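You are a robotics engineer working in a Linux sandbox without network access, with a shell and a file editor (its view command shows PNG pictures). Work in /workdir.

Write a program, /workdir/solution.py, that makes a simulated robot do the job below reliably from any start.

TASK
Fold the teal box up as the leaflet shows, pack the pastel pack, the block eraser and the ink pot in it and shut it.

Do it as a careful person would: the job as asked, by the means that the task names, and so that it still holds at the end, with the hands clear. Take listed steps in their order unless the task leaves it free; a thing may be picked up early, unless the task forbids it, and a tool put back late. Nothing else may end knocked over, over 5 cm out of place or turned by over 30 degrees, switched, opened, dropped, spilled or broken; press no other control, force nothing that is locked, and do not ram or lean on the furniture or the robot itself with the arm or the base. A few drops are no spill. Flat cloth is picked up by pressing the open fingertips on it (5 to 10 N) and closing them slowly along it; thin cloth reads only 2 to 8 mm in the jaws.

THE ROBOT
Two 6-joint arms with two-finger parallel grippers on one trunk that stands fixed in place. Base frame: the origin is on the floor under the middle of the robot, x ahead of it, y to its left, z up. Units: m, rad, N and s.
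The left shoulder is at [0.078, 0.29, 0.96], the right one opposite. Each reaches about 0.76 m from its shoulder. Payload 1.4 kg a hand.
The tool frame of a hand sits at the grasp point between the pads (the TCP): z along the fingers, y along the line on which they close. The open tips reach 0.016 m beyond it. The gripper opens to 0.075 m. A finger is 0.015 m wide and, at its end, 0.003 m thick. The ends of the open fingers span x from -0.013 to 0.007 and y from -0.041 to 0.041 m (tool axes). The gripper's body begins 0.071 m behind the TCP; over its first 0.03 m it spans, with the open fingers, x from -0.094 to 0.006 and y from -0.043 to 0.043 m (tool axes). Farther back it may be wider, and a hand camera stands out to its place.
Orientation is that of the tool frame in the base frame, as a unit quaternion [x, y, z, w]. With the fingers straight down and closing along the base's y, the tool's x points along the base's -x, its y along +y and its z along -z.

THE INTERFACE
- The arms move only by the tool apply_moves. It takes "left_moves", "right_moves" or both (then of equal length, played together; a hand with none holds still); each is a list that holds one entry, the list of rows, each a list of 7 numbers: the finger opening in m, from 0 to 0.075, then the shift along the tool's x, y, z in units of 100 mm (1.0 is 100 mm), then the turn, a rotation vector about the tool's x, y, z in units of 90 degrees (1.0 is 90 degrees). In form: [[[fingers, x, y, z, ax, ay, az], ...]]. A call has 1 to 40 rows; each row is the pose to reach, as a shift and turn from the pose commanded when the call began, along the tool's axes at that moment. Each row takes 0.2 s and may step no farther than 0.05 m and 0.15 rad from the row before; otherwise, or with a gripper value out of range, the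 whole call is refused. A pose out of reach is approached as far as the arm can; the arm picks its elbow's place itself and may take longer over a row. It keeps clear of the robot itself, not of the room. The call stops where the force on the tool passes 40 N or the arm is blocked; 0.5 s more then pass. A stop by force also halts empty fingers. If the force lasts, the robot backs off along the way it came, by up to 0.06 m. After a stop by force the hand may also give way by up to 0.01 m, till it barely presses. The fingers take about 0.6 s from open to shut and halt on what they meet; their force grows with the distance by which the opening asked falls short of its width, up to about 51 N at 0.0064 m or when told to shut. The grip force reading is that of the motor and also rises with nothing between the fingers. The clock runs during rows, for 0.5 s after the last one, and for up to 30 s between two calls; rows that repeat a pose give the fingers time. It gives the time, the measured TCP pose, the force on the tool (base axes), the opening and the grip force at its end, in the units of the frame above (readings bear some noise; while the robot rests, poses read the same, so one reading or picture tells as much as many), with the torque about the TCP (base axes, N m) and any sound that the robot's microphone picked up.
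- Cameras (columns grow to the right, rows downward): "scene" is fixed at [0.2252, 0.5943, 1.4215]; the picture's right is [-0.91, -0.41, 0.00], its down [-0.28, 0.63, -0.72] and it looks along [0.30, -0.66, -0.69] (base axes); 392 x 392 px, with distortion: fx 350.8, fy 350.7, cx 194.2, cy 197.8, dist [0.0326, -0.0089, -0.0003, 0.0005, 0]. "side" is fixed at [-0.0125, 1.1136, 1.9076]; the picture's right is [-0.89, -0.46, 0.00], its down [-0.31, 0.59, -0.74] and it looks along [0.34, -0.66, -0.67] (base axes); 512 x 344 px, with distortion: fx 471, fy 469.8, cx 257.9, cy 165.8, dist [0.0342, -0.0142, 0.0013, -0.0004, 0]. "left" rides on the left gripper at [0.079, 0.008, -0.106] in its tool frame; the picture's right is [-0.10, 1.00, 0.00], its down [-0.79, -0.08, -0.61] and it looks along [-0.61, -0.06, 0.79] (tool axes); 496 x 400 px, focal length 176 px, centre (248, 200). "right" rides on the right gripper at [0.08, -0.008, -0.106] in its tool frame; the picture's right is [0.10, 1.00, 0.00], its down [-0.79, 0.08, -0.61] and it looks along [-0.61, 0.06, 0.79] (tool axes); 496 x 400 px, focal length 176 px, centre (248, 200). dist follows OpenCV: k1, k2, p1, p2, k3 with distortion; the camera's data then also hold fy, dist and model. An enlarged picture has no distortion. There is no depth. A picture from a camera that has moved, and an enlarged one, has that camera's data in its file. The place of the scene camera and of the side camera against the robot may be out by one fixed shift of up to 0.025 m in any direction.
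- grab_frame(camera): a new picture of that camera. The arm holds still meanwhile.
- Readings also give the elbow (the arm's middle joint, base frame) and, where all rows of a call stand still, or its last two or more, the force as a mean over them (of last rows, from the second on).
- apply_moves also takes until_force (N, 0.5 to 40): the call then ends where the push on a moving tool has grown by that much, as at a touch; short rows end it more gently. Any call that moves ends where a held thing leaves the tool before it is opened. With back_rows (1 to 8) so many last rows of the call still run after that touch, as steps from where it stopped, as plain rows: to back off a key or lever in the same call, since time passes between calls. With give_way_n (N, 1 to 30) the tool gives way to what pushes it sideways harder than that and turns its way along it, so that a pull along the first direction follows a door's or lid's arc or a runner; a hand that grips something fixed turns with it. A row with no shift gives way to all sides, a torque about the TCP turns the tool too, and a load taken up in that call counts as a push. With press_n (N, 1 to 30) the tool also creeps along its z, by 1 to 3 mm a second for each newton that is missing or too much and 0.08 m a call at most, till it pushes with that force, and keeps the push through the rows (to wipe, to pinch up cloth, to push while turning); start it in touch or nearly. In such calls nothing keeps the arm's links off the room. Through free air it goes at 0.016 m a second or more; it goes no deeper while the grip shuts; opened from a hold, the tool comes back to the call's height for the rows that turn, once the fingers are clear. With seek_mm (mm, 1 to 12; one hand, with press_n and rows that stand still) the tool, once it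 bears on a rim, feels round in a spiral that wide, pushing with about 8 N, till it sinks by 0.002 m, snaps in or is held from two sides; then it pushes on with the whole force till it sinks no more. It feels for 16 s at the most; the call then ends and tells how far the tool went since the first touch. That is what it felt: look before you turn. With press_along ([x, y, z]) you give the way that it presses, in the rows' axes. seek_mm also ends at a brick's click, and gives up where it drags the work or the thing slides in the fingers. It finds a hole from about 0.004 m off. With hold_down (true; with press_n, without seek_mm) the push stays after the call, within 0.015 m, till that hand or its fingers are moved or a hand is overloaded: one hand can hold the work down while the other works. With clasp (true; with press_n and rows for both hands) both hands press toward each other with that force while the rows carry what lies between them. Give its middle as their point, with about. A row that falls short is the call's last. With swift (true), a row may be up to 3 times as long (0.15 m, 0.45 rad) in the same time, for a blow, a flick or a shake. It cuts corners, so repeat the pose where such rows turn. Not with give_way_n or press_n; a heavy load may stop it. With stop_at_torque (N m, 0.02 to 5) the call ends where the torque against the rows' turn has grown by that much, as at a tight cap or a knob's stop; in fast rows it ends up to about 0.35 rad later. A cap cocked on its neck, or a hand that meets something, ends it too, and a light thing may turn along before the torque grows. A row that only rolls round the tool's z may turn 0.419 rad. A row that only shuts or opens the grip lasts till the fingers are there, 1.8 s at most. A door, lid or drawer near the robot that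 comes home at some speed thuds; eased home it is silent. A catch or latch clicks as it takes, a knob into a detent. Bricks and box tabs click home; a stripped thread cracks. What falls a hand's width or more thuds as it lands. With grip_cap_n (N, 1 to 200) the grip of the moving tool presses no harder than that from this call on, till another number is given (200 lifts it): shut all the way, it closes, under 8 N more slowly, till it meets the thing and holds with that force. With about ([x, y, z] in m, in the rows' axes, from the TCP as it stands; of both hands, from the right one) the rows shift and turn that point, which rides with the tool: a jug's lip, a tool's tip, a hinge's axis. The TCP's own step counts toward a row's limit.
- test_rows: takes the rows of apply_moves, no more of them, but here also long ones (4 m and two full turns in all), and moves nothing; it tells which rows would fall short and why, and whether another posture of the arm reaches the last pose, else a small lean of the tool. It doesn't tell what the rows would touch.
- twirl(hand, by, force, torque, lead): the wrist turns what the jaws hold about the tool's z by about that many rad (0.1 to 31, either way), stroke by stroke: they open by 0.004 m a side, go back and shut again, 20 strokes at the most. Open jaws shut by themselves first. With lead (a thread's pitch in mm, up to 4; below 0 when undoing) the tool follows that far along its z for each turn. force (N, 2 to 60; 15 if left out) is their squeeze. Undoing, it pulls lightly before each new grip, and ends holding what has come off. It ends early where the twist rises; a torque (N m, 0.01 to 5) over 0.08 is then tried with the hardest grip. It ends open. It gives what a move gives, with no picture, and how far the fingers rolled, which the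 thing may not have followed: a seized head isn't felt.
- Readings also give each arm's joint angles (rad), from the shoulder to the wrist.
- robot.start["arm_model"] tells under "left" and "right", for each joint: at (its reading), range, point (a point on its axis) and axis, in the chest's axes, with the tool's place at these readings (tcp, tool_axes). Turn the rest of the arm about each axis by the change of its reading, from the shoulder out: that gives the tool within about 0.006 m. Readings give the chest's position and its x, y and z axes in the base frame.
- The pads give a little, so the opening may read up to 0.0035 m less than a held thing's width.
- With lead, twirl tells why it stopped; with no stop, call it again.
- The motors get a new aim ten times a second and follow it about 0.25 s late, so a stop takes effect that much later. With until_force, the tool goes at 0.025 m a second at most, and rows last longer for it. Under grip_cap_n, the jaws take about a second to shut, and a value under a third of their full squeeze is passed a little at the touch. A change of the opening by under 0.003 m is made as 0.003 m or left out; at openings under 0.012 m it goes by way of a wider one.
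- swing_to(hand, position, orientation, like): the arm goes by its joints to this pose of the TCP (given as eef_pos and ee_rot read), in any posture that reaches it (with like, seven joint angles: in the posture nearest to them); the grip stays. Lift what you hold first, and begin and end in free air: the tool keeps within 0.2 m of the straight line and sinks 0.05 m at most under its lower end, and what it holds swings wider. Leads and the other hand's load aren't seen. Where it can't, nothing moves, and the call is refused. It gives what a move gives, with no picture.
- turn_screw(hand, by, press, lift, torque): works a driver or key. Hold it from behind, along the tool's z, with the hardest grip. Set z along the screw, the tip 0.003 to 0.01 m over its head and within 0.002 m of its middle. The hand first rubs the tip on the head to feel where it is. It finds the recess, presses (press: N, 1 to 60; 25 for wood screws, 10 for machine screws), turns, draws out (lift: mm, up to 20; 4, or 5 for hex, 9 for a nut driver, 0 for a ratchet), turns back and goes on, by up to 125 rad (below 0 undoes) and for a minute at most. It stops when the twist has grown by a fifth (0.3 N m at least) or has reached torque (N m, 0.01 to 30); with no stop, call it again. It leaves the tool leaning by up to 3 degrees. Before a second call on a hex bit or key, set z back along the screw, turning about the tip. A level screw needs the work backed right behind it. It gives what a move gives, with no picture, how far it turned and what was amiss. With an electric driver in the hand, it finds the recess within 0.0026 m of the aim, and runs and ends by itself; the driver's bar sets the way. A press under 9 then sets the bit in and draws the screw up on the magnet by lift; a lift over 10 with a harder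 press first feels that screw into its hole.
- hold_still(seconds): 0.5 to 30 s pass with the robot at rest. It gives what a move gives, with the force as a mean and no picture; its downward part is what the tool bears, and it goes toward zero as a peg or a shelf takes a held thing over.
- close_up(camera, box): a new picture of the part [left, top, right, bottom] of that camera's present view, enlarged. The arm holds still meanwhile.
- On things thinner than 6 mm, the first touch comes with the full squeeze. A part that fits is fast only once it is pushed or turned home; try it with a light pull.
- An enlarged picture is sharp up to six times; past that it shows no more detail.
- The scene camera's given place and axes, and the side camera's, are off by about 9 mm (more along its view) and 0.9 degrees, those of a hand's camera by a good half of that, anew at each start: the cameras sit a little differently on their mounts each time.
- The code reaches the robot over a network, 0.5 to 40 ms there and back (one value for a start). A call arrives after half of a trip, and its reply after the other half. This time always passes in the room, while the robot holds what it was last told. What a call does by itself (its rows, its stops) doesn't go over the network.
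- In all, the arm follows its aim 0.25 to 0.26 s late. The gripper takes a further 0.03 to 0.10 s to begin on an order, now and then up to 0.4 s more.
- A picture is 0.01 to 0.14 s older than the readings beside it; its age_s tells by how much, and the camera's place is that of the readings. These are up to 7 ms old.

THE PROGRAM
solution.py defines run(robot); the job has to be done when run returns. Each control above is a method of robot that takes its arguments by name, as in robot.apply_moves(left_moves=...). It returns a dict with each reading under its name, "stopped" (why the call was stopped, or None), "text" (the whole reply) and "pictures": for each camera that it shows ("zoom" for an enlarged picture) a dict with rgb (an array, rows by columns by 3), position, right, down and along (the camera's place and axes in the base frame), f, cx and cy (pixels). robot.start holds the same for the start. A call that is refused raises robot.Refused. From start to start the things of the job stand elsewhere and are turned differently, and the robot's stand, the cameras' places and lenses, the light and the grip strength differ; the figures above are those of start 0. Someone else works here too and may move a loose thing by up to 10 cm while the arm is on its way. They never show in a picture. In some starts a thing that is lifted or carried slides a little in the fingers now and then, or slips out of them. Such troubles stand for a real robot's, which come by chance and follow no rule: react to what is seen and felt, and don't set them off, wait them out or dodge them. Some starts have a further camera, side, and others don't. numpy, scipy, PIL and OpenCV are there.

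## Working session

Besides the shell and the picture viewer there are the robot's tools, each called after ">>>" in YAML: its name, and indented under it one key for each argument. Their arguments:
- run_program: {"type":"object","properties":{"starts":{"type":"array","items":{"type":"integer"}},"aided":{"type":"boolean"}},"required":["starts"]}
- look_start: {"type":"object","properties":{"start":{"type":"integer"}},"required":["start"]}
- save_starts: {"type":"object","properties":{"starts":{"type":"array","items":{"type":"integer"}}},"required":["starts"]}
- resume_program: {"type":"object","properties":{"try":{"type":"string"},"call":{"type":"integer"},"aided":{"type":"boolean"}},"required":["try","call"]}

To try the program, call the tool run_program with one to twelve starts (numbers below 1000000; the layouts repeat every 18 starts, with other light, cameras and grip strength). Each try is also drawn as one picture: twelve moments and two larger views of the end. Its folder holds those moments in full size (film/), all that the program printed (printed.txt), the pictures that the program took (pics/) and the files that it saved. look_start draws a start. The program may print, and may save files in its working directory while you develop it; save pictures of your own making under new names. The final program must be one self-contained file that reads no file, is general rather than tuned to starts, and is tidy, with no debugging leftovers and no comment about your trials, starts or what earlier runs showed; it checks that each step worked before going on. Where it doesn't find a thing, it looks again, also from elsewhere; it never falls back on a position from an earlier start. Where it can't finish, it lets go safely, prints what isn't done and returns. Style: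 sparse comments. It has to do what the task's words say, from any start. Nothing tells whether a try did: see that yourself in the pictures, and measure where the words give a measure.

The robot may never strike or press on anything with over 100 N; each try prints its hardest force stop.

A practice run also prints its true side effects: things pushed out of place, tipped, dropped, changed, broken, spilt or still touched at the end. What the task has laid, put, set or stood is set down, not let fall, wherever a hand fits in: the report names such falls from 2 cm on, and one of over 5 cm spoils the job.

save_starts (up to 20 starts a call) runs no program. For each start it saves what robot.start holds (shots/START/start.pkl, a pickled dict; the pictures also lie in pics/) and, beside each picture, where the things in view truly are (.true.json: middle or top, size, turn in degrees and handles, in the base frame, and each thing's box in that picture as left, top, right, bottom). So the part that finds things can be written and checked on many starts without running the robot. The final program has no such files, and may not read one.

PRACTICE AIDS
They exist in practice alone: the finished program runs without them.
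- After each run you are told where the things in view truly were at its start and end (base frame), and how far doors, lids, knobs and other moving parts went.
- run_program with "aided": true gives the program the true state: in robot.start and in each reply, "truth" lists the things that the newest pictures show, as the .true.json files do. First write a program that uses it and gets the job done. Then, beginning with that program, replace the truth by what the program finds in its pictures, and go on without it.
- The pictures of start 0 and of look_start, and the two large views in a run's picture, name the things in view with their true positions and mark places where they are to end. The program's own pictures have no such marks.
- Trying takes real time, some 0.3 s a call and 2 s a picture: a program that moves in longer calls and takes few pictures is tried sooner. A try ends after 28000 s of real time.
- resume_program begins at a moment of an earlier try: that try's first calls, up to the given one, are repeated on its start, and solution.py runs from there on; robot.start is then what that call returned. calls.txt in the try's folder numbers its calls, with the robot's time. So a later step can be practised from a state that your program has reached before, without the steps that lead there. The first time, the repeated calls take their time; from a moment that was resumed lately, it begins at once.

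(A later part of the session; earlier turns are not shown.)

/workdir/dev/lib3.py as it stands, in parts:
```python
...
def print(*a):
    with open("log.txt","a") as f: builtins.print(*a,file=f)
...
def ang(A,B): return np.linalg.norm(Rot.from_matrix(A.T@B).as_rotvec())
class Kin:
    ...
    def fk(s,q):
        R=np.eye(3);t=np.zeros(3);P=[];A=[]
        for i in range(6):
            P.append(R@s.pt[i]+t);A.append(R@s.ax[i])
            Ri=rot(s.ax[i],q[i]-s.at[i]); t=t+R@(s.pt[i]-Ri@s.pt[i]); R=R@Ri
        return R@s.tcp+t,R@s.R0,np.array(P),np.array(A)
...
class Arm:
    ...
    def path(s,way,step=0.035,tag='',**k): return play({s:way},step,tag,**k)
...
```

```bash
cd /workdir && cat dev/lib3.py
```

```text
import numpy as np, pickle, builtins
def print(*a):
    with open("log.txt","a") as f: builtins.print(*a,file=f)
from scipy.spatial.transform import Rotation as Rot
np.set_printoptions(precision=3,suppress=True,linewidth=200)
DOWN=np.array([[-1,0,0],[0,1,0],[0,0,-1.]])
def rot(a,t):
    K=np.array([[0,-a[2],a[1]],[a[2],0,-a[0]],[-a[1],a[0],0]]); return np.eye(3)+np.sin(t)*K+(1-np.cos(t))*K@K
def Rx(d): return rot([1,0,0],np.radians(d))
def Ry(d): return rot([0,1,0],np.radians(d))
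def Rz(d): return rot([0,0,1],np.radians(d))
def cs(d): return np.cos(np.radians(d)),np.sin(np.radians(d))
JI=[0,1,3,4,5,6]
KP=np.array([80,80,80,10,10,10.])
FR=np.array([0.005,0.018,0.016,0.020,0.022,0.022])
BIAS=np.array([0,0.003,0,0,0,0])
def slerp(A,B,t): return A@Rot.from_rotvec(Rot.from_matrix(A.T@B).as_rotvec()*t).as_matrix()
def ang(A,B): return np.linalg.norm(Rot.from_matrix(A.T@B).as_rotvec())
class Kin:
    def __init__(s,m,CH):
        k=JI
        s.at=np.array(m['at'])[k]; s.rng=np.array(m['range'])[k]; s.pt=np.array(m['point'])[k]+CH; s.ax=np.array(m['axis'])[k]
        s.ax/=np.linalg.norm(s.ax,axis=1)[:,None]
        s.tcp=np.array(m['tcp'])+CH; s.R0=Rot.from_matrix(np.array(m['tool_axes']).T).as_matrix()
    def fk(s,q):
        R=np.eye(3);t=np.zeros(3);P=[];A=[]
        for i in range(6):
            P.append(R@s.pt[i]+t);A.append(R@s.ax[i])
            Ri=rot(s.ax[i],q[i]-s.at[i]); t=t+R@(s.pt[i]-Ri@s.pt[i]); R=R@Ri
        return R@s.tcp+t,R@s.R0,np.array(P),np.array(A)
    def ik(s,p,R,q=None,it=40,margin=0.04):
        q=s.at.copy() if q is None else q.copy()
        for _ in range(it):
            x,Q,P,A=s.fk(q)
            e=np.r_[p-x,0.2*Rot.from_matrix(R@Q.T).as_rotvec()]
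            if np.linalg.norm(e)<2e-5: break
            J=np.vstack([np.cross(A,x-P).T,0.2*A.T])
            dq=J.T@np.linalg.solve(J@J.T+1e-4*np.eye(6),e)
            q=np.clip(q+dq*min(1,0.4/abs(dq).max()),s.rng[:,0]+margin,s.rng[:,1]-margin)
        return q,np.linalg.norm(e)
class Arm:
    def __init__(s,name,start):
        s.name=name
        s.K=Kin(start['arm_model'][name],np.array(start['chest position']))
        s.read(start)
        s.cp=s.mp.copy(); s.cR=s.mR.copy(); s.g=s.op
        s.finger=0; s.R=s.mR.copy(); s.p=s.at(); s.f=np.zeros(3); s.m=np.zeros(3); s.shut=False; s.sg=np.zeros(6); s.qd=s.q.copy()
    def read(s,r):
        s.mp=np.array(r[s.name+'_eef_pos']); s.mR=Rot.from_quat(r[s.name+'_ee_rot']).as_matrix(); s.q=np.array(r[s.name+'_joint angles'])[JI]
        s.F=np.array(r[s.name+'_force']); s.op=r[s.name+'_opening']; s.ff=r[s.name+'_finger_force']
    def tip(s,g): return np.array([0,s.finger*g/2,0.016])
    def use(s,finger):
        a=s.tip(s.g); s.finger=finger; s.p=s.p+s.R@(s.tip(s.g)-a)
    def at(s): return s.mp+s.mR@s.tip(s.op)
    def count(s,w,step):
        return int(max(w.get('n',1),np.ceil(np.linalg.norm(w.get('p',s.p)-s.p)/w.get('step',step)),np.ceil(ang(w.get('R',s.R),s.R)/0.13),
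                       np.ceil(np.linalg.norm(w.get('f',s.f)-s.f)/4),np.ceil(abs(w.get('g',s.g)-s.g)/0.026)))
    def expand(s,w,n):
        out=[]
        p=np.array(w.get('p',s.p),float); R=w.get('R',s.R); g=w.get('g',s.g); f=np.array(w.get('f',s.f),float); m=np.array(w.get('m',s.m),float); s.shut=w.get('shut',s.shut)
        for i in range(1,n+1):
            t=i/n; pi=s.p+(p-s.p)*t; Ri=slerp(s.R,R,t); fi=s.f+(f-s.f)*t; gi=s.g+(g-s.g)*t
            q,e=s.K.ik(pi-Ri@s.tip(gi),Ri,s.qd)
            if e>2e-3: print('UNREACHABLE',s.name,pi,e,q); raise SystemExit
            s.sg=np.clip(s.sg+(q-s.qd)/0.004,-1,1); s.qd=q
            x,Q,P,A=s.K.fk(q)
            qc=q+s.sg*FR-BIAS+(np.cross(A,pi-P)@fi+A@(s.m+(m-s.m)*t))/KP
            x,Q,_,_=s.K.fk(np.clip(qc,s.K.rng[:,0]+0.02,s.K.rng[:,1]-0.02))
            out.append((x,Q,0 if s.shut else gi))
        s.p,s.R,s.g,s.f,s.m=p,R,g,f,m
        return out
    def rows(s,poses):
        rows=[[float(np.clip(g,0,0.075))]+list(s.cR.T@(x-s.cp)*10)+list(Rot.from_matrix(s.cR.T@Q).as_rotvec()/(np.pi/2)) for x,Q,g in poses]
        s.cp,s.cR=poses[-1][:2]
        return [rows]
    def path(s,way,step=0.035,tag='',**k): return play({s:way},step,tag,**k)
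    def state(s):
        return '%s e%s F%s op%.1f'%(s.name[0],np.round(Rz(-G.yaw)@(s.at()-s.p)*1e3).astype(int),np.round(Rz(-G.yaw)@s.F).astype(int),s.op*1e3)
    def go(s,p=None,R=None,g=None,f=None,step=0.035,n=1,**k):
        w={a:b for a,b in dict(p=p,R=R,g=g,f=f,n=n).items() if b is not None}
        return s.path([w],step,**k)
    def az(s,p):
        d=p-s.K.pt[0]; return np.degrees(np.arctan2(d[1],d[0]))
    def lean(s,pts,R,axis=None,extra=2):
        pts=np.atleast_2d(pts)
        if axis is None: c,n=cs(s.az(pts[0])); axis=np.array([n,-c,0])
        for t in range(0,70,3):
            Q=rot(axis,np.radians(t))@R
            if all(s.K.ik(p-Q@s.tip(s.g),Q,margin=0.1)[1]<1e-3 for p in pts): return Q
        print('NO LEAN'); return R
def play(ways,step=0.035,tag='',**k):
    arms=list(ways); raw={a:[] for a in arms}
    for i in range(max(map(len,ways.values()))):
        ws={a:(ways[a][i] if i<len(ways[a]) else {}) for a in arms}
        n=max(a.count(ws[a],step) for a in arms)
        for a in arms: raw[a]+=a.expand(ws[a],n)
    poses={a:[] for a in arms}; last={a:(a.cp,a.cR) for a in arms}
    for i in range(len(raw[arms[0]])):
        n=int(max(max(1,np.ceil(np.linalg.norm(raw[a][i][0]-last[a][0])/0.049),np.ceil(ang(last[a][1],raw[a][i][1])/0.147)) for a in arms))
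        for a in arms:
            (cp,cR),(x,Q,g)=last[a],raw[a][i]
            poses[a]+=[(cp+(x-cp)*j/n,slerp(cR,Q,j/n),g) for j in range(1,n+1)]; last[a]=(x,Q)
    for i in range(0,len(poses[arms[0]]),40):
        r=call('apply_moves',**{a.name+'_moves':a.rows(poses[a][i:i+40]) for a in arms},**k)
        if 'out of reach' in r['text']: raise SystemExit
        if r['stopped']:
            for a in arms: a.cp,a.cR=a.mp.copy(),a.mR.copy()
            break
    print(G.n,tag,' '.join(a.state() for a in arms),'|',truth(r))
    return r
class G: n=0; ang={}; yaw=0; things={}
SHORT={'left side':'LS','right side':'RS','left front ear':'LFE','right front ear':'RFE','left back ear':'LBE','right back ear':'RBE','front wall':'FW','wall top':'WT','inner wall':'IW','back wall':'BW','lid':'LID','lid flap':'FL','left lid wing':'LW','right lid wing':'RW'}
def truth(r):
    out=[]
    for t in r.get('truth',[]):
        n=t['name']; G.things[n]=t
        if n=='teal box':
            c=np.array([t['centre'][0],t['centre'][1],0.74])
            if not hasattr(G,'c') or np.abs(c-G.c).max()>0.0005 or t['yaw']+90!=G.yaw or t['tilt']: out.insert(0,'box %s %s t%s'%(t['centre'],t['yaw'],t['tilt']))
            G.c=c; G.yaw=t['yaw']+90
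        elif n[9:] in SHORT:
            k=SHORT[n[9:]]
            if abs(t['now']-G.ang.get(k,0))>1: out.append('%s %.0f'%(k,t['now'])); G.ang[k]=t['now']
    return ' '.join(out)
def B(u,v,w): return G.c+Rz(G.yaw)@np.array([u,v,w])
def V(u,v,w): return Rz(G.yaw)@np.array([u,v,w],float)
KNOWN=('t:','left_','right_','chest','left joints','right joints','truth')
def call(name,**k):
    r=getattr(G.robot,name)(**k); G.n+=1
    if 'left_eef_pos' in r:
        G.L.read(r); G.R.read(r)
    for l in r['text'].split('\n'):
        if name in('apply_moves','hold_still') and not l.startswith(KNOWN+('stops so',)): print('   >>',l[:200])
    return r
def pic(cam,box=None):
    r=call('grab_frame',camera=cam) if box is None else call('close_up',camera=cam,box=box)
    print(G.n,'pic',cam,truth(r)); return r
def wait(t):
    r=call('hold_still',seconds=t); print(G.n,'wait',truth(r))
def mark(tag):
    d={k:v for k,v in vars(G).items() if k[0]!='_' and k not in('robot','L','R')}
    d['arms']=[{k:v for k,v in vars(a).items() if k!='K'} for a in (G.L,G.R)]
    pickle.dump(d,open('state_%s.pkl'%tag,'wb')); print('MARK',tag,G.n,{k:round(v) for k,v in G.ang.items()})
def begin(robot,state=None):
    G.robot=robot
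    G.L=Arm('left',robot.start); G.R=Arm('right',robot.start)
    if state:
        for k,v in pickle.load(open('/workdir/runs/'+state,'rb')).items(): setattr(G,k,v)
        vars(G.L).update(G.arms[0]); vars(G.R).update(G.arms[1])
    truth(robot.start)
    return G.L,G.R

UP=np.array([0,0,1.])
Z=np.zeros(3)

def safe(a): return dict(p=a.p+max(0,0.82-a.p[2])*UP,f=Z,m=Z)
def run(robot):
    try: main(robot)
    except SystemExit: print('ABORT')

def fits(a,poses,margin=0.1):
    q=None
    for p,R in poses:
        q,e=a.K.ik(p-0.016*R[:,2],R,q,margin=margin)
        if e>1e-3: return False
    return True
def choose(poses,hands=None,pitches=range(0,50,5)):
    for t in pitches:
        for a in hands or (G.L,G.R):
            if fits(a,poses(t)): return a,t
    print('NO FIT'); raise SystemExit
def facing(R):
    return R if R[0,0]<0.2 else R@Rz(180)
def park(a):
    s=1 if a is G.L else -1
    return [safe(a),dict(p=np.array([0.3,s*0.33,0.92]),R=DOWN,step=0.048)]
```

```bash
cd /workdir && cat dev/vis.py && cat dev/p3.py && cat dev/show.sh
```

```text
import numpy as np, cv2
from scipy.spatial.transform import Rotation as Rot
from scipy.ndimage import map_coordinates
HALF=0.0015
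def mirrored(half): return half+[(u,-v) for u,v in half[::-1]]
def blank():
    parts={
     'floor':(None,None,mirrored([(-64,101.5),(64,101.5)])),
     'front':('floor',(-64,0,0,1),mirrored([(-107.3,102.5),(-64,102.5)])),
     'top':('front',(-107.3,0,0,1),mirrored([(-113.7,98.5),(-107.3,98.5)])),
     'inner':('top',(-113.7,0,0,1),mirrored([(-153.8,98),(-113.7,98)])),
     'back':('floor',(64,0,0,-1),mirrored([(64,101.5),(107.3,101.5)])),
     'lid':('back',(107.3,0,0,-1),mirrored([(107.3,97),(225,97)])),
     'flap':('lid',(225,0,0,-1),mirrored([(225,91),(257,80.5)]))}
    for s,n in((1,'L'),(-1,'R')):
        for name,parent,hinge,poly in [
          ('side','floor',(0,101.5,1,0),[(-60.5,101.5),(-60.5,145),(60.5,145),(60.5,101.5)]),
          ('fear','side'+n,(-60.5,0,0,1),[(-60.5,105),(-115,105),(-115,133),(-95,143),(-60.5,143)]),
          ('bear','side'+n,(60.5,0,0,-1),[(60.5,105),(60.5,143),(90,143),(108.5,133),(108.5,105)]),
          ('tab','inner',(-153.8,0,0,1),[(-153.8,39),(-156.8,41),(-156.8,72),(-153.8,74)]),
          ('wing','lid',(0,97,1,0),[(110.7,97),(114,105.5),(121,114.3),(133,123.7),(149,131.5),(201,131.5),(215,97)])]:
            u,v,a,b=hinge
            parts[name+n]=(parent,(u,s*v,s*a,b),[(x,s*y) for x,y in poly])
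    return parts
SLOT=np.array([(-60,37.5),(-60,74.5),(-55.3,74.5),(-55.3,37.5)])/1e3
def inside(x,p):
    e=np.roll(p,-1,0)-p; N=np.c_[-e[:,1],e[:,0]]
    return (x@N.T>=(N*p).sum(1)).all(-1)
class Blank:
    def __init__(s,parts=None,gap=0.004):
        s.parts=parts or blank(); s.names=list(s.parts); s.poly=[]
        for k,(_,_,p) in s.parts.items():
            p=np.array(p)/1e3; q=np.roll(p,-1,0)
            s.poly.append(p if (p[:,0]*q[:,1]-p[:,1]*q[:,0]).sum()>0 else p[::-1])
        pts=[]; s.seg=[]
        for i,poly,kind in [(i,p,1) for i,p in enumerate(s.poly)]+[(0,SLOT,2),(0,SLOT[::-1]*[1,-1],2)]:
            k=s.names[i]; joined=[s.poly[j] for j,n in enumerate(s.names) if s.parts[n][0]==k or s.parts[k][0]==n]
            for a,b in zip(poly,np.roll(poly,-1,0)):
                L=np.linalg.norm(b-a); d=(b-a)/L; n=max(1,int(L/gap))
                for j in range(n):
                    p=a+(b-a)*(j+0.5)/n; crease=any(inside(p+2e-4*np.array([d[1],-d[0]]),q) for q in joined)
                    pts.append([*p,*d,i,0 if crease else kind]); s.seg.append((k,tuple(np.round(a*1e3,1)),tuple(np.round(b*1e3,1))))
        pts=np.array(pts); z=np.zeros((len(pts),1))
        s.p=np.c_[pts[:,:2],z]; s.d=np.c_[pts[:,2:4],z]; s.owner=pts[:,4].astype(int); s.cut=pts[:,5]>0; s.slot=pts[:,5]==2
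    def frames(s,angles):
        out={}
        for k,(parent,h,_) in s.parts.items():
            T=np.eye(4)
            if parent:
                R=Rot.from_rotvec(np.radians(angles.get(k,0))*np.array([h[2],h[3],0.])).as_matrix(); c=np.array([h[0],h[1],0])/1e3
                T[:3,:3]=R; T[:3,3]=c-R@c; T=out[parent]@T
            else: T[2,3]=HALF
            out[k]=T
        return np.array(list(out.values()))
    def hits(s,F,rays,skip):
        depth=np.full(len(rays),np.inf)
        for i,(T,p) in enumerate(zip(F,s.poly)):
            R,t=T[:3,:3],T[:3,3]; n=R[:,2]*-np.sign(R[:,2]@t)
            k=(t@n+HALF)/np.minimum(rays@n,-1e-9); x=(rays*k[:,None]-t)@R[:,:2]
            ok=inside(x,p)&(k>0)&(skip!=i)
            depth[ok]=np.minimum(depth[ok],k[ok])
        return depth
    def outline(s,T,angles,f):
        F=T@s.frames(angles); R=F[s.owner,:3,:3]
        P=np.einsum('nij,nj->ni',R,s.p)+F[s.owner,:3,3]; D=np.einsum('nij,nj->ni',R,s.d); N=R[:,:,2]
        out=np.cross(D,N); dist=np.linalg.norm(P,axis=1); ray=P/dist[:,None]
        facing=-(N*ray).sum(1); W=np.cross(D,ray); W/=np.linalg.norm(W,axis=1)[:,None]+1e-9; W*=np.sign((W*out).sum(1))[:,None]
        shift=HALF*np.where(s.cut[:,None],N*np.sign(facing)[:,None],W); P=P+shift; px=dist[:,None]/f
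        seen=(s.hits(F,P-1.5*px*W,s.owner)>1-0.001/dist)&(P[:,2]>0.02)&(abs(facing)>0.08)
        behind=s.hits(F,P+2*px*W,s.owner)
        strip=s.cut&(-(out*ray).sum(1)*2*HALF>0.7*px[:,0])&(behind>1+0.002/dist)
        keep=np.flatnonzero(seen&(strip|np.isinf(behind)))
        s.keep=keep
        local=s.p[keep]+np.einsum('nji,nj->ni',R[keep],shift[keep])
        return s.owner[keep],local,P[keep],W[keep]
class View:
    def __init__(s,pic):
        s.rgb=pic['rgb']; s.f=pic['f']; s.c=np.array([pic['cx'],pic['cy']])-0.5
        s.fy=pic.get('fy',s.f); s.dist=pic.get('dist',[0,0])
        s.R=Rot.from_matrix(np.array([pic['right'],pic['down'],pic['along']]).T).as_matrix(); s.p=np.array(pic['position'])
        x=cv2.GaussianBlur(s.rgb.astype('f4'),(0,0),0.6); r,g,b=x[...,0],x[...,1],x[...,2]; mean=x.mean(2)
        s.lin=(g+b)/2-r; s.teal=s.lin/(mean+20)
        level=np.median(mean[s.teal>0.35]) if (s.teal>0.35).sum()>50 else 100
        dull=(abs(s.teal)<0.17)|(mean<0.36*level)
        s.blocked=cv2.dilate(cv2.morphologyEx(dull.astype('u1'),cv2.MORPH_OPEN,np.ones((5,5))),np.ones((5,5)))>0
    def px(s,P):
        x=P[...,:2]/np.maximum(P[...,2:],1e-3); r2=np.minimum((x*x).sum(-1,keepdims=True),1)
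        return x*(1+s.dist[0]*r2+s.dist[1]*r2*r2)*[s.f,s.fy]+s.c
    def edges(s,P,W,reach):
        u=s.px(P); n=s.px(P+1e-4*W)-u; n/=np.linalg.norm(n,axis=1)[:,None]+1e-12
        h,w=s.teal.shape; i=np.clip(np.round(u).astype(int),0,[w-1,h-1])
        usable=(u>3).all(1)&(u<[w-4,h-4]).all(1)&~s.blocked[i[:,1],i[:,0]]
        t=np.arange(-reach-2,reach+2.1,0.5); q=(u[:,None]+t[None,:,None]*n[:,None]).transpose(2,0,1)[::-1]
        teal,lin=(map_coordinates(a,q,order=1,mode='nearest') for a in(s.teal,s.lin))
        drop=lin[:,3:-5]-lin[:,5:-3]
        good=(teal[:,:-8]>0.3)&(teal[:,1:-7]-teal[:,7:-1]>0.25)&(map_coordinates(s.blocked,q[:,:,4:-4],order=0,mode='nearest')==0)
        good[:,1:-1]&=(drop[:,1:-1]>=drop[:,:-2])&(drop[:,1:-1]>drop[:,2:]); good[:,[0,-1]]=False
        j=np.argmin(np.where(good,abs(t[4:-4]),1e3),1).clip(1,drop.shape[1]-2); k=np.arange(len(j))
        a,b,c=drop[k,j-1],drop[k,j],drop[k,j+1]
        off=t[4:-4][j]+0.25*np.clip((c-a)/np.maximum(2*b-a-c,1e-6),-1,1)
        return u,n,off,usable,usable&good[k,j]
def pose(R,p):
    T=np.eye(4); T[:3,:3]=R; T[:3,3]=p; return T
def fit(model,view,T,angles,free=(),reaches=(30,20,12,8,5,3,3),prior=(0.03,0.15)):
    angles=dict(angles); T0=T; x=np.zeros(6+len(free)); pivot=np.array([0,0,0.0])
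    a0=np.array([angles.get(k,0.) for k in free]); wp=1/np.r_[[prior[0]]*3,[prior[1]]*3,[20]*len(free)]
    def state(x):
        return pose(Rot.from_rotvec(x[3:6]).as_matrix(),x[:3])@T0,{**angles,**dict(zip(free,a0+x[6:]))}
    for reach in reaches:
        own,loc,P,W=model.outline(*state(x),view.f)
        u,n,off,usable,found=view.edges(P,W,reach)
        own,loc,n,goal=own[found],np.c_[loc[found],np.ones(found.sum())],n[found],(u+off[:,None]*n)[found]
        def res(x):
            T,a=state(x); F=T@model.frames(a)
            return ((view.px(np.einsum('nij,nj->ni',F[own,:3],loc))-goal)*n).sum(1)
        for _ in range(3):
            r=res(x); J=np.array([(res(x+e)-r)/e.sum() for e in np.diag(1e-3/wp)]).T
            w=0.3/(1+(r/max(0.7,reach/4))**2)**2/max(0.7,reach/4)**2
            H=J.T@(J*w[:,None])+np.diag(wp**2)
            x=x-np.linalg.solve(H,J.T@(w*r)+wp**2*x)
    r=res(x)
    return *state(x),dict(n=int(usable.sum()),ok=int((abs(r)<1.5).sum()),rms=float(np.sqrt(np.mean(np.minimum(r,1.5)**2))) if len(r) else 9,cov=np.linalg.inv(H))
def draw(model,view,T,angles,k=2):
    im=cv2.resize(view.rgb[...,::-1].copy(),None,fx=k,fy=k,interpolation=cv2.INTER_CUBIC)
    own,loc,P,W=model.outline(T,angles,view.f); u,n,off,usable,found=view.edges(P,W,3)
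    for p,a,b,o in zip(u,usable,found,off):
        if abs(p).max()<2000: cv2.circle(im,tuple(np.round(((p+0.5)*k-0.5)*16).astype(int).tolist()),20,(0,255,255) if b and abs(o)<1.5 else (0,0,255) if a else (255,0,255),-1,cv2.LINE_AA,4)
    return im
def rz(d): return Rot.from_euler('z',d,degrees=True).as_matrix()
def fingertips(view,guess,reach):
    grey=cv2.GaussianBlur(view.rgb.astype('f4').max(2),(0,0),0.5); out=[]
    for u in guess:
        k=4; n=int(reach)
        patch=cv2.resize(cv2.getRectSubPix(grey,(2*n,2*n),tuple(map(float,u))),None,fx=k,fy=k,interpolation=cv2.INTER_CUBIC)
        dark=np.percentile(patch[-n*k//2:],12); light=np.median(patch[:n*k//2])
        if light<1.35*dark+10: return None
        count,label,stats,_=cv2.connectedComponentsWithStats((patch<dark+min(0.5*(light-dark),45)).astype('u1'))
        low=np.bincount(label[-1],minlength=count); low[0]=0
        ys,xs=np.nonzero(label==low.argmax())
        if low.max()==0 or ys.min()<2: return None
        top=ys<ys.min()+n*k*0.08
        out.append(u+(np.array([xs[top].mean(),ys.min()-0.5])+0.5)/k-n)
    return np.array(out)
def other(a): return G.R if a is G.L else G.L
def sgn(a): return 1 if a is G.L else -1
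def hold(a,p,F=14,tilt=20,side=Z,yaw=None):
    a.use(0)
    az=a.az(p)
    R=a.lean([p,p+0.08*UP],Rz(az)@Ry(-tilt)@Rz(0 if yaw is None else yaw-az)@DOWN)
    a.path([safe(a),dict(p=p+0.08*UP,R=R,g=0,shut=False,step=0.045),dict(p=p+0.005*UP,step=0.025),dict(f=-F*UP+side)],tag='hold')
def unhold(a):
    a.path([dict(f=Z),dict(p=a.p+0.08*UP)]+park(a)[1:],tag='unhold')
def crack(s,P=20,N=22):
    n=V(0,s,0); Lw=0.044; ax=np.cross(n,UP)
    H=B(0,s*0.1015,0.003)
    ori=lambda t,phi: rot(ax,np.radians(phi))@Rz(G.yaw)@Ry(-t)@DOWN
    a,t=choose(lambda t:[(H+0.02*n+0.06*UP,ori(t,-3)),(H+0.02*n,ori(t,-3)),(H+0.02*n+0.015*UP,ori(t,30))],hands=(G.L,G.R)[::s])
    print('CRACK',s,a.name,t)
    b=other(a)
    if b.p[2]<0.9 or abs(b.p[1])<0.3: b.path(park(b))
    R=ori(t,-2.5)
    a.use(-1 if R[:,1]@n>0 else 1)
    for k in range(3):
        F1=B(0,s*(0.1015-0.020),0.003)
        a.path([safe(a),dict(p=F1+0.06*UP,R=R,g=0.075,step=0.045),dict(p=F1+0.002*UP,step=0.02),dict(f=-(N+4)*UP,m=-5*0.075*ax)],tag='down')
        a.path([dict(g=0.062,shut=True,n=6)],tag='close',grip_cap_n=P)
        g=a.op; d=g-Lw; ok=False
        if g>0.047:
            a.p=a.at(); R0=a.mR.copy(); a.R=R0.copy(); a.g=g; H=a.p+d*n
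            way=[]
            for th in [3,6,9,12,15,18,22,26,30,35,40,45]:
                c,sn=cs(th); phi=np.arctan2(Lw*sn,d+Lw*c)
                way.append(dict(R=rot(ax,phi)@R0,g=np.hypot(Lw*sn,d+Lw*c),f=-N*UP,m=0.1*max(0,1-th/20)*ax))
            a.path(way,tag='lift d=%.0f'%(d*1e3))
        a.path([dict(g=0.075,shut=False,n=2),dict(f=Z,m=Z),dict(p=a.p+0.05*UP)],tag='off')
        if G.ang.get('LS' if s>0 else 'RS',0)>10: break
    return a
def overfold(s,top=135,lean=28):
    a=G.L if s>0 else G.R; h=other(a)
    n=V(0,s,0); Lw=0.044; ax=np.cross(n,UP); H=B(0,s*0.1015,0.0015)
    ori=lambda t: rot(ax,np.radians(-lean))@Rz(G.yaw)@Ry(-t)@DOWN
    _,t=choose(lambda t:[(H+0.06*n+0.06*UP,ori(t)),(H+0.06*n,ori(t)),(H-0.03*n+0.02*UP,ori(t)),(H+0.07*UP,ori(t))],hands=[a])
    R=ori(t); a.use(0)
    w=[safe(a),dict(p=H+0.058*n+0.06*UP,R=R,g=0,step=0.045)]
    if h.p[2]<0.9 and (h.p-H)@n>-0.1: h.path(park(h))
    a.path(w)
    hold(h,B(0,-s*0.055,0),12)
    H=B(0,s*0.1015,0.0015)
    cl,sl=cs(lean); fd=sl*n+cl*UP
    def at(th):
        c,sn=cs(th); e=c*n+sn*UP; nrm=c*UP-sn*n
        p=H+Lw*e-0.011*fd if th<90-lean else H+(Lw-0.011)*e
        return dict(p=p-0.004*nrm,f=2.5*nrm,step=0.008)
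    way=[dict(p=H+0.056*n+0.001*UP,step=0.02),dict(p=H+0.040*n+0.002*UP,step=0.008)]+[at(x) for x in np.linspace(20,top,14)]
    a.path(way,tag='over')
    wait(3)
    a.path([dict(f=Z,p=H+0.01*n+0.07*UP,step=0.02)],tag='off')
def ear(s,e,top=148):
    a=G.L if s>0 else G.R
    th=G.ang['LS' if s>0 else 'RS']; c,sn=cs(th)
    w=0.026
    Hh=lambda: B(e*0.06,s*(0.1015+w*c/sn*0.5),w)
    n=V(0,s,0); d=V(e,0,0)
    ori=lambda t: Rz(G.yaw)@Ry(-t)@DOWN
    _,t=choose(lambda t:[(Hh()+0.04*d+0.025*n+z*UP,ori(t)) for z in(0,0.05)]+[(Hh()-0.04*n,ori(t))],hands=[a])
    a.use(0); r=0.032
    def at(x):
        c,sn=cs(x); ev=c*d-sn*n; nrm=-sn*d-c*n
        return dict(p=Hh()+r*ev-0.005*nrm,f=1.2*nrm,step=0.01)
    P=Hh()+r*d+0.028*n
    a.path([safe(a),dict(p=P+0.05*UP,R=ori(t),g=0,step=0.045),dict(p=P,step=0.02)]+[at(x) for x in np.linspace(0,top,12)],tag='ear %d %d t%d'%(s,e,t))
    wait(2)
    pic(a.name)
    a.path([dict(f=Z,p=a.p+0.05*UP-0.01*n,step=0.02)],tag='off')
#!/bin/bash
for d in /workdir/runs/$1_start*; do echo "== $d"; cat $d/log.txt; done
```

View /workdir/start0/pics/000_scene.png

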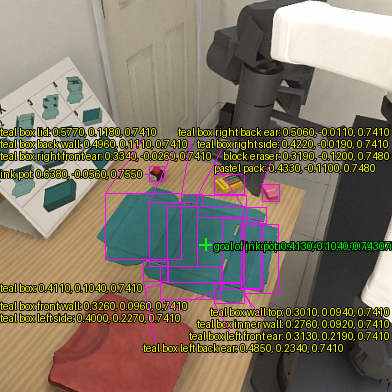

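```bash
cd /workdir && cat tmp/v6.py tmp/v5.py tmp/v4.py; ls runs/021_start17 runs/021_start17/pics; cat shots/0/pics/*scene.true.json | head -c 5000
```

```text
import sys,pickle,json,glob; sys.path.insert(0,'dev')
from vis import *
from scipy.optimize import least_squares
np.set_printoptions(precision=1,suppress=True,linewidth=200)
out=pickle.load(open('tmp/cal.pkl','rb'))
for Y in (0.0388,0.0395):
  for (s,h),(K,X,rows) in out.items():
    st=pickle.load(open(f'shots/{s}/start.pkl','rb')); v=View(st['pictures'][h])
    tips=np.array([[0.006,-Y,0.016],[0.006,Y,0.016]])
    pr=lambda d: v.px((tips-X[:3,3]-d)@X[:3,:3])
    u=fingertips(v,pr(0),22); d=least_squares(lambda d:(pr(d)-u).ravel(),np.zeros(3)).x
    X2=X.copy(); X2[:3,3]+=d
    zs=[]
    for q,Tt,C,i in rows[-3:]:
        Tr=C@np.linalg.inv(X2); c=np.array([[0.006,0,0.016,1],[-0.005,0,0.016,1]])@Tr.T
        zs.append((c[:,2].min()-0.743)*1e3)
    print(Y,s,h,d*1e3,np.array(zs))
import sys,pickle; sys.path.insert(0,'dev')
from vis import *
from scipy.optimize import least_squares
np.set_printoptions(precision=1,suppress=True,linewidth=200)
ims=[];A=[]
for s in range(18):
    st=pickle.load(open(f'shots/{s}/start.pkl','rb'))
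    for h in('left','right'):
        v=View(st['pictures'][h]); X=np.linalg.inv(pose(Rot.from_quat(st[h+'_ee_rot']).as_matrix(),st[h+'_eef_pos']))@pose(v.R,v.p)
        tips=np.array([[0.006,-0.0388,0.016],[0.006,0.0388,0.016]])
        pr=lambda d: v.px((tips-X[:3,3]-d)@X[:3,:3])
        g=pr(0); u=fingertips(v,g,22)
        if u is None: print(s,h,'none'); continue
        r=least_squares(lambda d:(pr(d)-u).ravel(),np.zeros(3)); A.append(r.x*1e3)
        print(s,h,X[:3,3]*1e3,round(v.f,1),r.x*1e3,'res %.2f'%np.abs(r.fun).max())
        im=cv2.resize(v.rgb[160:220,180:320,::-1].copy(),None,fx=2.2,fy=2.2,interpolation=cv2.INTER_CUBIC)
        for p in u: cv2.circle(im,tuple(np.round((p+.5-[180,160])*2.2-.5).astype(int).tolist()),1,(0,0,255),-1)
        ims.append(im)
print(np.mean(A,0),np.median(A,0),np.std(A,0))
while len(ims)%6: ims.append(ims[0]*0)
cv2.imwrite('tmp/a.png',np.vstack([np.hstack(ims[i:i+6]) for i in range(0,len(ims),6)]))
import sys,pickle; sys.path.insert(0,'dev')
from vis import *
from scipy.optimize import least_squares
import lib3; np.set_printoptions(precision=1,suppress=True,linewidth=200)
out=pickle.load(open('tmp/cal.pkl','rb'))
for (s,h),(K,X,rows) in out.items():
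    qs=np.array([r[0] for r in rows]); S=np.zeros_like(qs)
    for k in range(1,len(qs)): S[k]=np.clip(S[k-1]+(qs[k]-qs[k-1])/0.012,-1,1)
    n=len(rows)-(2 if (s,h) in((0,'left'),(15,'left'),(17,'left'),(17,'right')) else 0)
    def pred(x,q,sg):
        p,R,P,A=K.fk(q); g=np.array([0,0,-1.])
        tau=(np.cross(A,p-0.08*R[:,2]-P)@g)
        p,R,_,_=K.fk(q+x[:6]+tau*np.r_[0,x[12],x[13],x[14],x[14],0]-sg*x[15:21]); return pose(R,p)@X@pose(Rot.from_rotvec(x[9:12]).as_matrix(),x[6:9])
    def err(x):
        o=[]
        for (q,Tt,C,i),sg in zip(rows,S):
            Pd=pred(x,q,sg); tip=np.linalg.inv(X)@[0,0,0.016,1]
            o.append(np.r_[(C@tip-Pd@tip)[:3]*1e3,np.degrees(Rot.from_matrix(C[:3,:3]@Pd[:3,:3].T).as_rotvec())])
        return np.array(o)
    sd=np.r_[[0.05]*6,[0.004]*3,[0.008]*3,[0.05,0.05,0.3],[0.01]*6]
    r=least_squares(lambda x:np.r_[(err(x)[:n]/[1,1,1,.4,.4,.4]).ravel(),x/sd],np.zeros(21),loss='soft_l1')
    x=r.x; print(s,h,'dq deg',np.degrees(x[:6]),'cam mm',x[6:9]*1e3,'deg',np.degrees(x[9:12]),'sag',x[12:15]*100,'lash',np.degrees(x[15:]))
    e=err(x); print(' rms',np.sqrt((e[:n]**2).mean(0)))
    if s==17: print(np.c_[e,S])
runs/021_start17:
calls.txt
film
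film.png
log.txt
pics
printed.txt
solution.py
state_crack.pkl
state_ears.pkl
state_sides.pkl

runs/021_start17/pics:
000_left.json
000_left.png
000_right.json
000_right.png
000_scene.json
000_scene.png
000_side.json
000_side.png
031_right.json
031_right.png
036_right.json
036_right.png
048_left.json
048_left.png
053_left.json
053_left.png
055_scene.json
055_scene.png
{"time_s": 0.0, "things": [{"name": "teal box", "centre": [0.411, 0.104, 0.741], "size": [0.203, 0.128, 0.003], "yaw": -85.0, "tilt": 0, "foot_top_z": [0.74, 0.743], "box": [167, 206, 243, 282]}, {"name": "pastel pack", "centre": [0.433, -0.11, 0.748], "size": [0.045, 0.075, 0.017], "yaw": -36.0, "tilt": 0, "foot_top_z": [0.74, 0.757], "box": [214, 174, 244, 194]}, {"name": "teal box inside", "top": [0.413, 0.104, 0.743], "size": [0.176, 0.091], "yaw": -85.0}, {"name": "block eraser", "centre": [0.319, -0.12, 0.748], "size": [0.028, 0.05, 0.016], "yaw": 38.0, "tilt": 0, "foot_top_z": [0.74, 0.756], "box": [262, 184, 279, 201]}, {"name": "ink pot", "centre": [0.638, -0.056, 0.755], "size": [0.034, 0.034, 0.031], "yaw": 167.0, "tilt": 0, "foot_top_z": [0.74, 0.771], "box": [149, 166, 164, 181]}, {"name": "teal box wall top", "centre": [0.301, 0.094, 0.741], "moves": "turns", "axis": [-0.09, 1.0, 0.0], "pivot": [0.304, 0.095, 0.741], "now": -0.0, "shut_open": [90.0, 0.0], "box": [241, 223, 262, 288]}, {"name": "teal box front wall", "centre": [0.326, 0.096, 0.741], "moves": "turns", "axis": [-0.09, 1.0, 0.0], "pivot": [0.347, 0.098, 0.741], "now": -0.0, "shut_open": [90.0, 0.0], "box": [222, 218, 260, 289]}, {"name": "teal box inner wall", "centre": [0.276, 0.092, 0.741], "handles": [[0.263, 0.091, 0.741]], "moves": "turns", "axis": [-0.09, 1.0, 0.0], "pivot": [0.298, 0.094, 0.741], "now": 0.0, "shut_open": [90.0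, 0.0], "box": [244, 224, 278, 293]}, {"name": "teal box left front ear", "centre": [0.313, 0.219, 0.741], "handles": [[0.293, 0.208, 0.741]], "moves": "turns", "axis": [-0.09, 1.0, 0.0], "pivot": [0.34, 0.222, 0.741], "now": -0.0, "shut_open": [90.0, 0.0], "box": [214, 283, 244, 303]}, {"name": "teal box right front ear", "centre": [0.334, -0.026, 0.741], "handles": [[0.313, -0.024, 0.741]], "moves": "turns", "axis": [-0.09, 1.0, 0.0], "pivot": [0.361, -0.025, 0.741], "now": -0.0, "shut_open": [90.0, 0.0], "box": [243, 207, 266, 223]}, {"name": "teal box left side", "centre": [0.4, 0.227, 0.741], "moves": "turns", "axis": [1.0, 0.09, 0.0], "pivot": [0.402, 0.205, 0.741], "now": 0.0, "shut_open": [90.0, 0.0], "box": [160, 266, 220, 299]}, {"name": "teal box right side", "centre": [0.422, -0.019, 0.741], "moves": "turns", "axis": [-1.0, -0.09, 0.0], "pivot": [0.42, 0.003, 0.741], "now": 0.0, "shut_open": [90.0, 0.0], "box": [197, 195, 246, 217]}, {"name": "teal box back wall", "centre": [0.496, 0.111, 0.741], "moves": "turns", "axis": [0.09, -1.0, 0.0], "pivot": [0.475, 0.11, 0.741], "now": -0.0, "shut_open": [90.0, 0.0], "box": [149, 202, 197, 266]}, {"name": "teal box left back ear", "centre": [0.485, 0.234, 0.741], "handles": [[0.504, 0.227, 0.741]], "moves": "turns", "axis": [0.09, -1.0, 0.0], "pivot": [0.461, 0.232, 0.741], "now": 0.0, "shut_open": [90.0, 0.0], "box": [143, 261, 168, 281]}, {"name": "teal box right back ear", "centre": [0.506, -0.011, 0.741], "handles": [[0.524, -0.005, 0.741]], "moves": "turns", "axis": [0.09, -1.0, 0.0], "pivot": [0.482, -0.014, 0.741], "now": 0.0, "shut_open": [90.0, 0.0], "box": [181, 194, 202, 206]}, {"name": "teal box lid", "centre": [0.577, 0.118, 0.741], "moves": "turns", "axis": [0.09, -1.0, 0.0], "pivot": [0.518, 0.113, 0.741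], "now": -0.0, "shut_open": [90.0, 0.0], "box": [105, 193, 181, 259]}]}
```

```bash
cd /workdir && cat > tmp/tab2.py <<'E'
import json,glob,numpy as np,pickle,sys
sys.path.insert(0,'dev')
for s in range(18):
    T={}
    for f in glob.glob(f'shots/{s}/pics/*.true.json'):
        for t in json.load(open(f))['things']: T[t['name']]=t
    b=T['teal box']; c=np.array(b['centre'][:2]); y=(b['yaw']+90+180)%360-180; R=np.array([[np.cos(np.radians(y)),np.sin(np.radians(y))],[-np.sin(np.radians(y)),np.cos(np.radians(y))]])
    o=''
    for n in('pastel pack','block eraser','ink pot'):
        t=T.get(n)
        o+=' | %s'%(('%.2f %.2f y%4.0f uv(%4.0f %4.0f)'%(*t['centre'][:2],t['yaw'],*(R@(t['centre'][:2]-c)*1e3))) if t else '?')
    st=pickle.load(open(f'shots/{s}/start.pkl','rb'))
    print('%2d %.3f %.3f z%.3f %4.0f'%(s,*b['centre'],y),o,'side' in st['pictures'])
import lib3
d=pickle.load(open('runs/023_start17/data.pkl','rb'))
print(type(d), len(d), d[0].keys() if isinstance(d[0],dict) else [type(x) for x in d[0]])
print(st.keys()); print(st['pictures']['left'].keys(), st['pictures']['scene'].keys())
print({k:np.round(v,3).tolist() for k,v in st['arm_model']['left'].items()})
E
python3 tmp/tab2.py; cat dev/e17.py
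```

```text
 0 0.411 0.104 z0.741    5  | 0.43 -0.11 y -36 uv(   3 -215) | 0.32 -0.12 y  38 uv(-111 -215) | 0.64 -0.06 y 167 uv( 212 -179) True
 1 0.458 0.070 z0.741   -8  | 0.59 -0.16 y   8 uv( 164 -207) | 0.44 -0.14 y -69 uv(  15 -207) | 0.69 -0.14 y -34 uv( 257 -172) True
 2 0.408 0.099 z0.741   29  | 0.29 -0.12 y -59 uv(-205 -136) | 0.52 -0.11 y-145 uv(   1 -235) | 0.59 -0.11 y -59 uv(  57 -268) True
 3 0.388 0.128 z0.741  -33  | 0.60 -0.08 y 126 uv( 292  -58) | 0.41 -0.10 y  88 uv( 140 -184) | 0.50 -0.13 y  72 uv( 234 -152) True
 4 0.500 0.120 z0.741   16  | 0.43 -0.11 y-114 uv(-132 -202) | 0.70 -0.04 y -92 uv( 152 -214) | 0.62 -0.06 y -64 uv(  68 -204) True
 5 0.379 0.108 z0.741    6  | 0.40 -0.08 y 130 uv(  -3 -186) | 0.55 -0.09 y 147 uv( 149 -210) | 0.65 -0.00 y 108 uv( 260 -137) True
 6 0.417 0.035 z0.741   31  | 0.27 -0.19 y 177 uv(-241 -121) | 0.38 -0.20 y  89 uv(-147 -181) | 0.57 -0.22 y  40 uv(  -1 -298) True
 7 0.362 0.113 z0.741  -25  | 0.26 -0.14 y 105 uv(  15 -274) | 0.54 -0.13 y 146 uv( 267 -145) | 0.40 -0.10 y 149 uv( 130 -180) True
 8 0.493 0.110 z0.742 -161  | 0.27 -0.10 y -75 uv( 284  130) | 0.42 -0.11 y -75 uv( 144  181) | 0.49 -0.09 y -27 uv(  68  190) True
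 9 0.346 -0.006 z0.741  -14  | 0.30 -0.23 y-155 uv(  14 -225) | 0.38 -0.20 y -40 uv(  82 -176) | 0.46 -0.23 y-175 uv( 168 -191) True
10 0.465 0.128 z0.741   10  | 0.35 -0.08 y  88 uv(-144 -182) | 0.49 -0.12 y  38 uv( -22 -250) | 0.61 -0.14 y-144 uv(  95 -287) True
11 0.314 0.078 z0.741    2  | 0.31 -0.14 y -70 uv( -10 -214) | 0.22 -0.13 y -16 uv( -98 -207) | 0.50 -0.10 y -67 uv( 183 -187) True
12 0.433 0.058 z0.742  177  | 0.27 -0.11 y  77 uv( 156  178) | 0.35 -0.17 y   7 uv(  68  231) | 0.38 -0.24 y  95 uv(  40  296) True
13 0.392 0.167 z0.742  -18  | 0.30 -0.05 y 155 uv( -18 -235) | 0.58 -0.06 y -28 uv( 246 -157) | 0.40 -0.09 y  95 uv(  85 -245) True
14 0.446 0.194 z0.741   30  | 0.29 0.00 y  13 uv(-230  -89) | 0.36 -0.03 y 165 uv(-186 -146) | 0.47 -0.02 y  28 uv( -84 -198) True
15 0.399 0.130 z0.741   10  | 0.30 -0.08 y -77 uv(-129 -192) | 0.45 -0.11 y 121 uv(  11 -250) | 0.53 -0.08 y 158 uv(  89 -230) True
16 0.284 0.128 z0.741    7  | 0.26 -0.10 y -92 uv( -56 -218) | 0.36 -0.11 y  58 uv(  47 -249) | 0.47 -0.07 y-172 uv( 163 -223) True
17 0.391 0.117 z0.741   13  | 0.29 -0.12 y  97 uv(-153 -203) | 0.52 -0.12 y -92 uv(  74 -256) | 0.43 -0.09 y -40 uv(  -6 -209) True
DATA=[]
def snap(a,tag,box=None):
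    r=pic(a.name,box)
    DATA.append(dict(tag=tag,arm=a.name,pic=list(r['pictures'].values())[0],p=a.mp.copy(),R=a.mR.copy(),q=a.q.copy(),op=a.op,F=a.F.copy(),c=G.c.copy(),yaw=G.yaw,ang=dict(G.ang),box=box))
def main(robot):
    L,R=begin(robot)
    for a in (L,R):
        s=sgn(a); b=other(a); b.path(park(b)); a.use(0)
        snap(a,'start')
        for p,Q,g in [(B(0.0,s*0.02,0.16),Ry(-30),0.075),(B(0.12,s*0.02,0.14),Ry(-38),0.0),(B(0,s*0.1,0.04),Ry(-8),0),(B(0,s*0.14,0.03),Rx(-s*30)@Ry(-8),0.04),
                      (B(0.05,s*0.1,0.06),Ry(-12)@Rz(-s*90),0.075),(B(-0.05,s*0.1,0.06),Rz(s*45),0.075),(B(-0.12,0,0.04),Ry(-15)@Rz(-s*90),0.075),(B(0.16,s*0.1,0.04),Ry(-30),0.075),(B(0,s*0.05,0.03),Rx(-s*15)@Ry(-15),0)]:
            Q=Q@DOWN
            if not fits(a,[(p,Q)]): print('skip'); continue
            a.path([safe(a),dict(p=p+0.04*UP,R=Q,g=g,step=0.045),dict(p=p)]); snap(a,'free')
            if p[2]>0.87:
                for bx in ([60,0,260,160],[236,0,436,160],[60,120,260,280],[236,120,436,280]): snap(a,'zoom',bx)
        a.path([dict(p=B(0,s*0.05,0.004))]); snap(a,'touch')
        a.path([dict(f=-22*UP)]); snap(a,'press')
        a.path([dict(f=-22*UP+V(0,8,0))]); snap(a,'press y')
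        a.path([dict(f=Z),safe(a)])
    pickle.dump(dict(data=DATA,model=robot.start['arm_model'],chest=robot.start['chest position']),open('data.pkl','wb'))Traceback (most recent call last):
  File "/workdir/tmp/tab2.py", line 16, in <module>
    print(type(d), len(d), d[0].keys() if isinstance(d[0],dict) else [type(x) for x in d[0]])
                                                     ~^^^
KeyError: 0
```

```bash
cd /workdir && cat > tmp/c1.py <<'E'
import numpy as np,pickle,sys
sys.path.insert(0,'dev')
import lib3
d=pickle.load(open('runs/023_start17/data.pkl','rb'))
for r in d['data']:
    if r['tag']=='zoom': continue
    K=lib3.Kin(d['model'][r['arm']],np.array(d['chest'])); x,R,_,_=K.fk(r['q'])
    print(r['arm'],r['tag'],(x-r['p'])*1e3,'%.2f'%np.degrees(lib3.ang(R,r['R'])),r['q'])
st=pickle.load(open('shots/0/start.pkl','rb'))
print(st.keys()); print(st['pictures']['left'].keys(), st['pictures']['scene'].keys())
print({k:np.round(v,3).tolist() for k,v in st['arm_model']['left'].items()})
print(['side' in pickle.load(open(f'shots/{s}/start.pkl','rb'))['pictures'] for s in range(18)])
E
python3 tmp/c1.py; cat tmp/top.py
```

```text
left start [ 0.097  0.406 -0.271] 0.07 [0.473 0.159 1.496 1.482 1.578 0.466]
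left free [0.224 0.183 0.261] 0.17 [0.539 0.101 2.025 0.576 1.838 0.464]
left free [ 0.253 -0.223 -0.164] 0.15 [0.356 0.365 1.847 0.319 1.773 0.274]
left free [ 0.112  0.02  -0.315] 0.07 [0.257 0.442 2.059 0.522 1.595 0.244]
left free [ 0.053 -0.075 -0.235] 0.10 [-0.147  0.499  2.154  0.428  1.031 -0.099]
left free [-0.243 -0.342 -0.195] 0.14 [ 0.358  0.407  2.063  0.492  1.656 -1.232]
left free [-0.178  0.044 -0.478] 0.09 [0.222 0.309 2.178 0.672 1.557 1.018]
left free [ 0.013 -0.224 -0.44 ] 0.13 [ 0.993  0.367  2.236  0.41   1.799 -0.609]
left free [ 0.614 -0.423  0.475] 0.10 [0.119 0.623 1.827 0.178 1.618 0.115]
left free [ 0.177  0.531 -0.472] 0.14 [0.267 0.417 2.199 0.222 1.386 0.342]
left touch [-0.356  0.171 -0.372] 0.05 [0.267 0.489 2.218 0.126 1.382 0.344]
left press [ 0.495  0.544 -0.132] 0.13 [0.267 0.497 2.225 0.122 1.388 0.342]
left press y [ 0.511 -0.115 -0.019] 0.16 [0.262 0.504 2.227 0.131 1.391 0.342]
right start [ 0.115 -0.149 -0.006] 0.10 [-0.108  0.072  1.943  1.131  1.583 -0.12 ]
right free [-0.088  0.039 -0.757] 0.08 [0.96  0.805 0.965 1.059 1.995 0.89 ]
right free [ 0.244 -0.111  0.154] 0.07 [0.703 0.977 1.1   0.967 1.653 0.696]
right free [ 0.07   0.588 -0.171] 0.13 [0.454 0.742 1.738 0.302 1.173 0.557]
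right free [-0.41  0.84 -0.2 ] 0.08 [ 0.805  1.121  0.756  1.114  1.726 -0.789]
right free [ 0.175  0.074 -0.244] 0.11 [0.691 0.757 1.447 0.946 1.56  1.484]
right free [-0.615  0.152 -0.499] 0.18 [ 1.21   0.881  1.332  0.84   1.824 -0.387]
right free [-0.357  0.65   0.115] 0.05 [0.756 0.834 1.468 0.485 1.555 0.801]
right touch [-0.045  0.216  0.194] 0.10 [0.756 0.881 1.489 0.412 1.555 0.803]
right press [ 0.329  0.526 -0.056] 0.16 [0.756 0.89  1.499 0.407 1.553 0.805]
right press y [-0.254  0.179 -0.328] 0.12 [0.759 0.89  1.494 0.398 1.536 0.808]
dict_keys(['stopped', 'text', 't', 'left_eef_pos', 'left_ee_rot', 'left_force', 'left_torque', 'left_opening', 'left_finger_force', 'left_joint angles', 'left_elbow', 'right_eef_pos', 'right_ee_rot', 'right_force', 'right_torque', 'right_opening', 'right_finger_force', 'right_joint angles', 'right_elbow', 'chest position', 'chest axes', 'pictures', 'arm_model'])
dict_keys(['position', 'right', 'down', 'along', 'f', 'cx', 'cy', 'age_s', 'rgb']) dict_keys(['position', 'right', 'down', 'along', 'f', 'cx', 'cy', 'fy', 'dist', 'model', 'age_s', 'rgb'])
import cv2,pickle,numpy as np
def top(c,xr=(0.1,0.95),yr=(-0.35,0.55),s=420):
    Y,X=np.meshgrid(np.arange(yr[1],yr[0],-1/s),np.arange(xr[1],xr[0],-1/s))
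    P=np.stack([X,Y,np.full_like(X,0.741)],-1)-c['position']
    z=P@c['along']; a=P@c['right']/z; b=P@c['down']/z
    if 'dist' in c:
        r2=a*a+b*b; k=1+c['dist'][0]*r2+c['dist'][1]*r2*r2; a*=k;b*=k
    u=c['cx']+c['f']*a; v=c['cy']+c.get('fy',c['f'])*b
    return cv2.remap(c['rgb'][...,::-1].copy(),u.astype('f4'),v.astype('f4'),cv2.INTER_LINEAR)
ims=[]
for s in range(18):
    d=pickle.load(open(f'shots/{s}/start.pkl','rb'))
    A=np.stack([top(d['pictures'][k]) for k in d['pictures']]).astype(float)
    val=A.max(-1); sat=(A.max(-1)-A.min(-1))/(val+10)
    w=np.array([1.0 if k in('scene','side') else 1.3 for k in d['pictures']])[:,None,None]
    i=np.argmax(np.minimum(sat,0.3)*w*(val>45),0)
    o=np.take_along_axis(A,i[None,...,None],0)[0].astype('u1').copy()
    for x in np.arange(0.2,0.95,0.1): cv2.line(o,(0,int((0.95-x)*420)),(400,int((0.95-x)*420)),(255,255,255) if abs(x-0.4)>0.01 else (0,0,255),1)
    for y in np.arange(-0.3,0.55,0.1): cv2.line(o,(int((0.55-y)*420),0),(int((0.55-y)*420),400),(255,255,255) if abs(y)>0.01 else (0,0,255),1)
    cv2.putText(o,str(s),(5,25),0,0.9,(0,255,255),2); ims.append(o)
while len(ims)%5: ims.append(np.zeros_like(o))
cv2.imwrite('tmp/a.png',np.vstack([np.hstack(ims[i:i+5]) for i in range(0,len(ims),5)]))Traceback (most recent call last):
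  File "/workdir/tmp/c1.py", line 11, in <module>
    print({k:np.round(v,3).tolist() for k,v in st['arm_model']['left'].items()})
             ~~~~~~~~^^^^^
    return _wrapfunc(a, 'round', decimals=decimals, out=out)
    return _wrapit(obj, method, *args, **kwds)
    result = getattr(arr, method)(*args, **kwds)
numpy._core._exceptions._UFuncOutputCastingError: Cannot cast ufunc 'multiply' output from dtype('float64') to dtype('bool') with casting rule 'same_kind'
```

```bash
cd /workdir && python3 - <<'E'
import pickle,numpy as np
st=pickle.load(open('shots/0/start.pkl','rb'))
print(st['arm_model']['left'])
print(['side' in pickle.load(open(f'shots/{s}/start.pkl','rb'))['pictures'] for s in range(18)])
E
python3 tmp/top.py
```

```text
{'at': [0.49986, 0.20246, 0.0, 1.47463, 1.46049, 1.58127, 0.48834], 'range': [[-2.58309, 3.01942], [-1.53589, 2.05949], [0.0, 0.0], [0.03491, 3.05433], [-1.53589, 1.53589], [0.03491, 3.10669], [-2.05949, 2.05949]], 'point': [[0.06, 0.3, -0.0409], [0.0775, 0.2904, 0.0], [0.0775, 0.2904, 0.0], [0.1241, 0.265, 0.2586], [0.3435, 0.1451, 0.2923], [0.3785, 0.1261, 0.2185], [0.3441, 0.1453, 0.183]], 'axis': [[0.0, 0.0, -1.0], [0.4793, 0.8777, 0.0], [0.0, 0.0, 0.0], [0.4793, 0.8777, 0.0], [0.4793, 0.8777, 0.0], [0.8777, -0.4793, 0.0041], [-0.0086, -0.0072, 0.9999]], 'slides': [False, False, False, False, False, False, False], 'tcp': [0.3012, 0.1467, 0.0516], 'tool_axes': [[-0.9999, 0.0115, -0.0085], [0.0114, 0.9999, 0.0073], [0.0086, 0.0072, -0.9999]]}
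[True, True, True, True, True, True, True, True, True, True, True, True, True, True, True, True, True, True]
```

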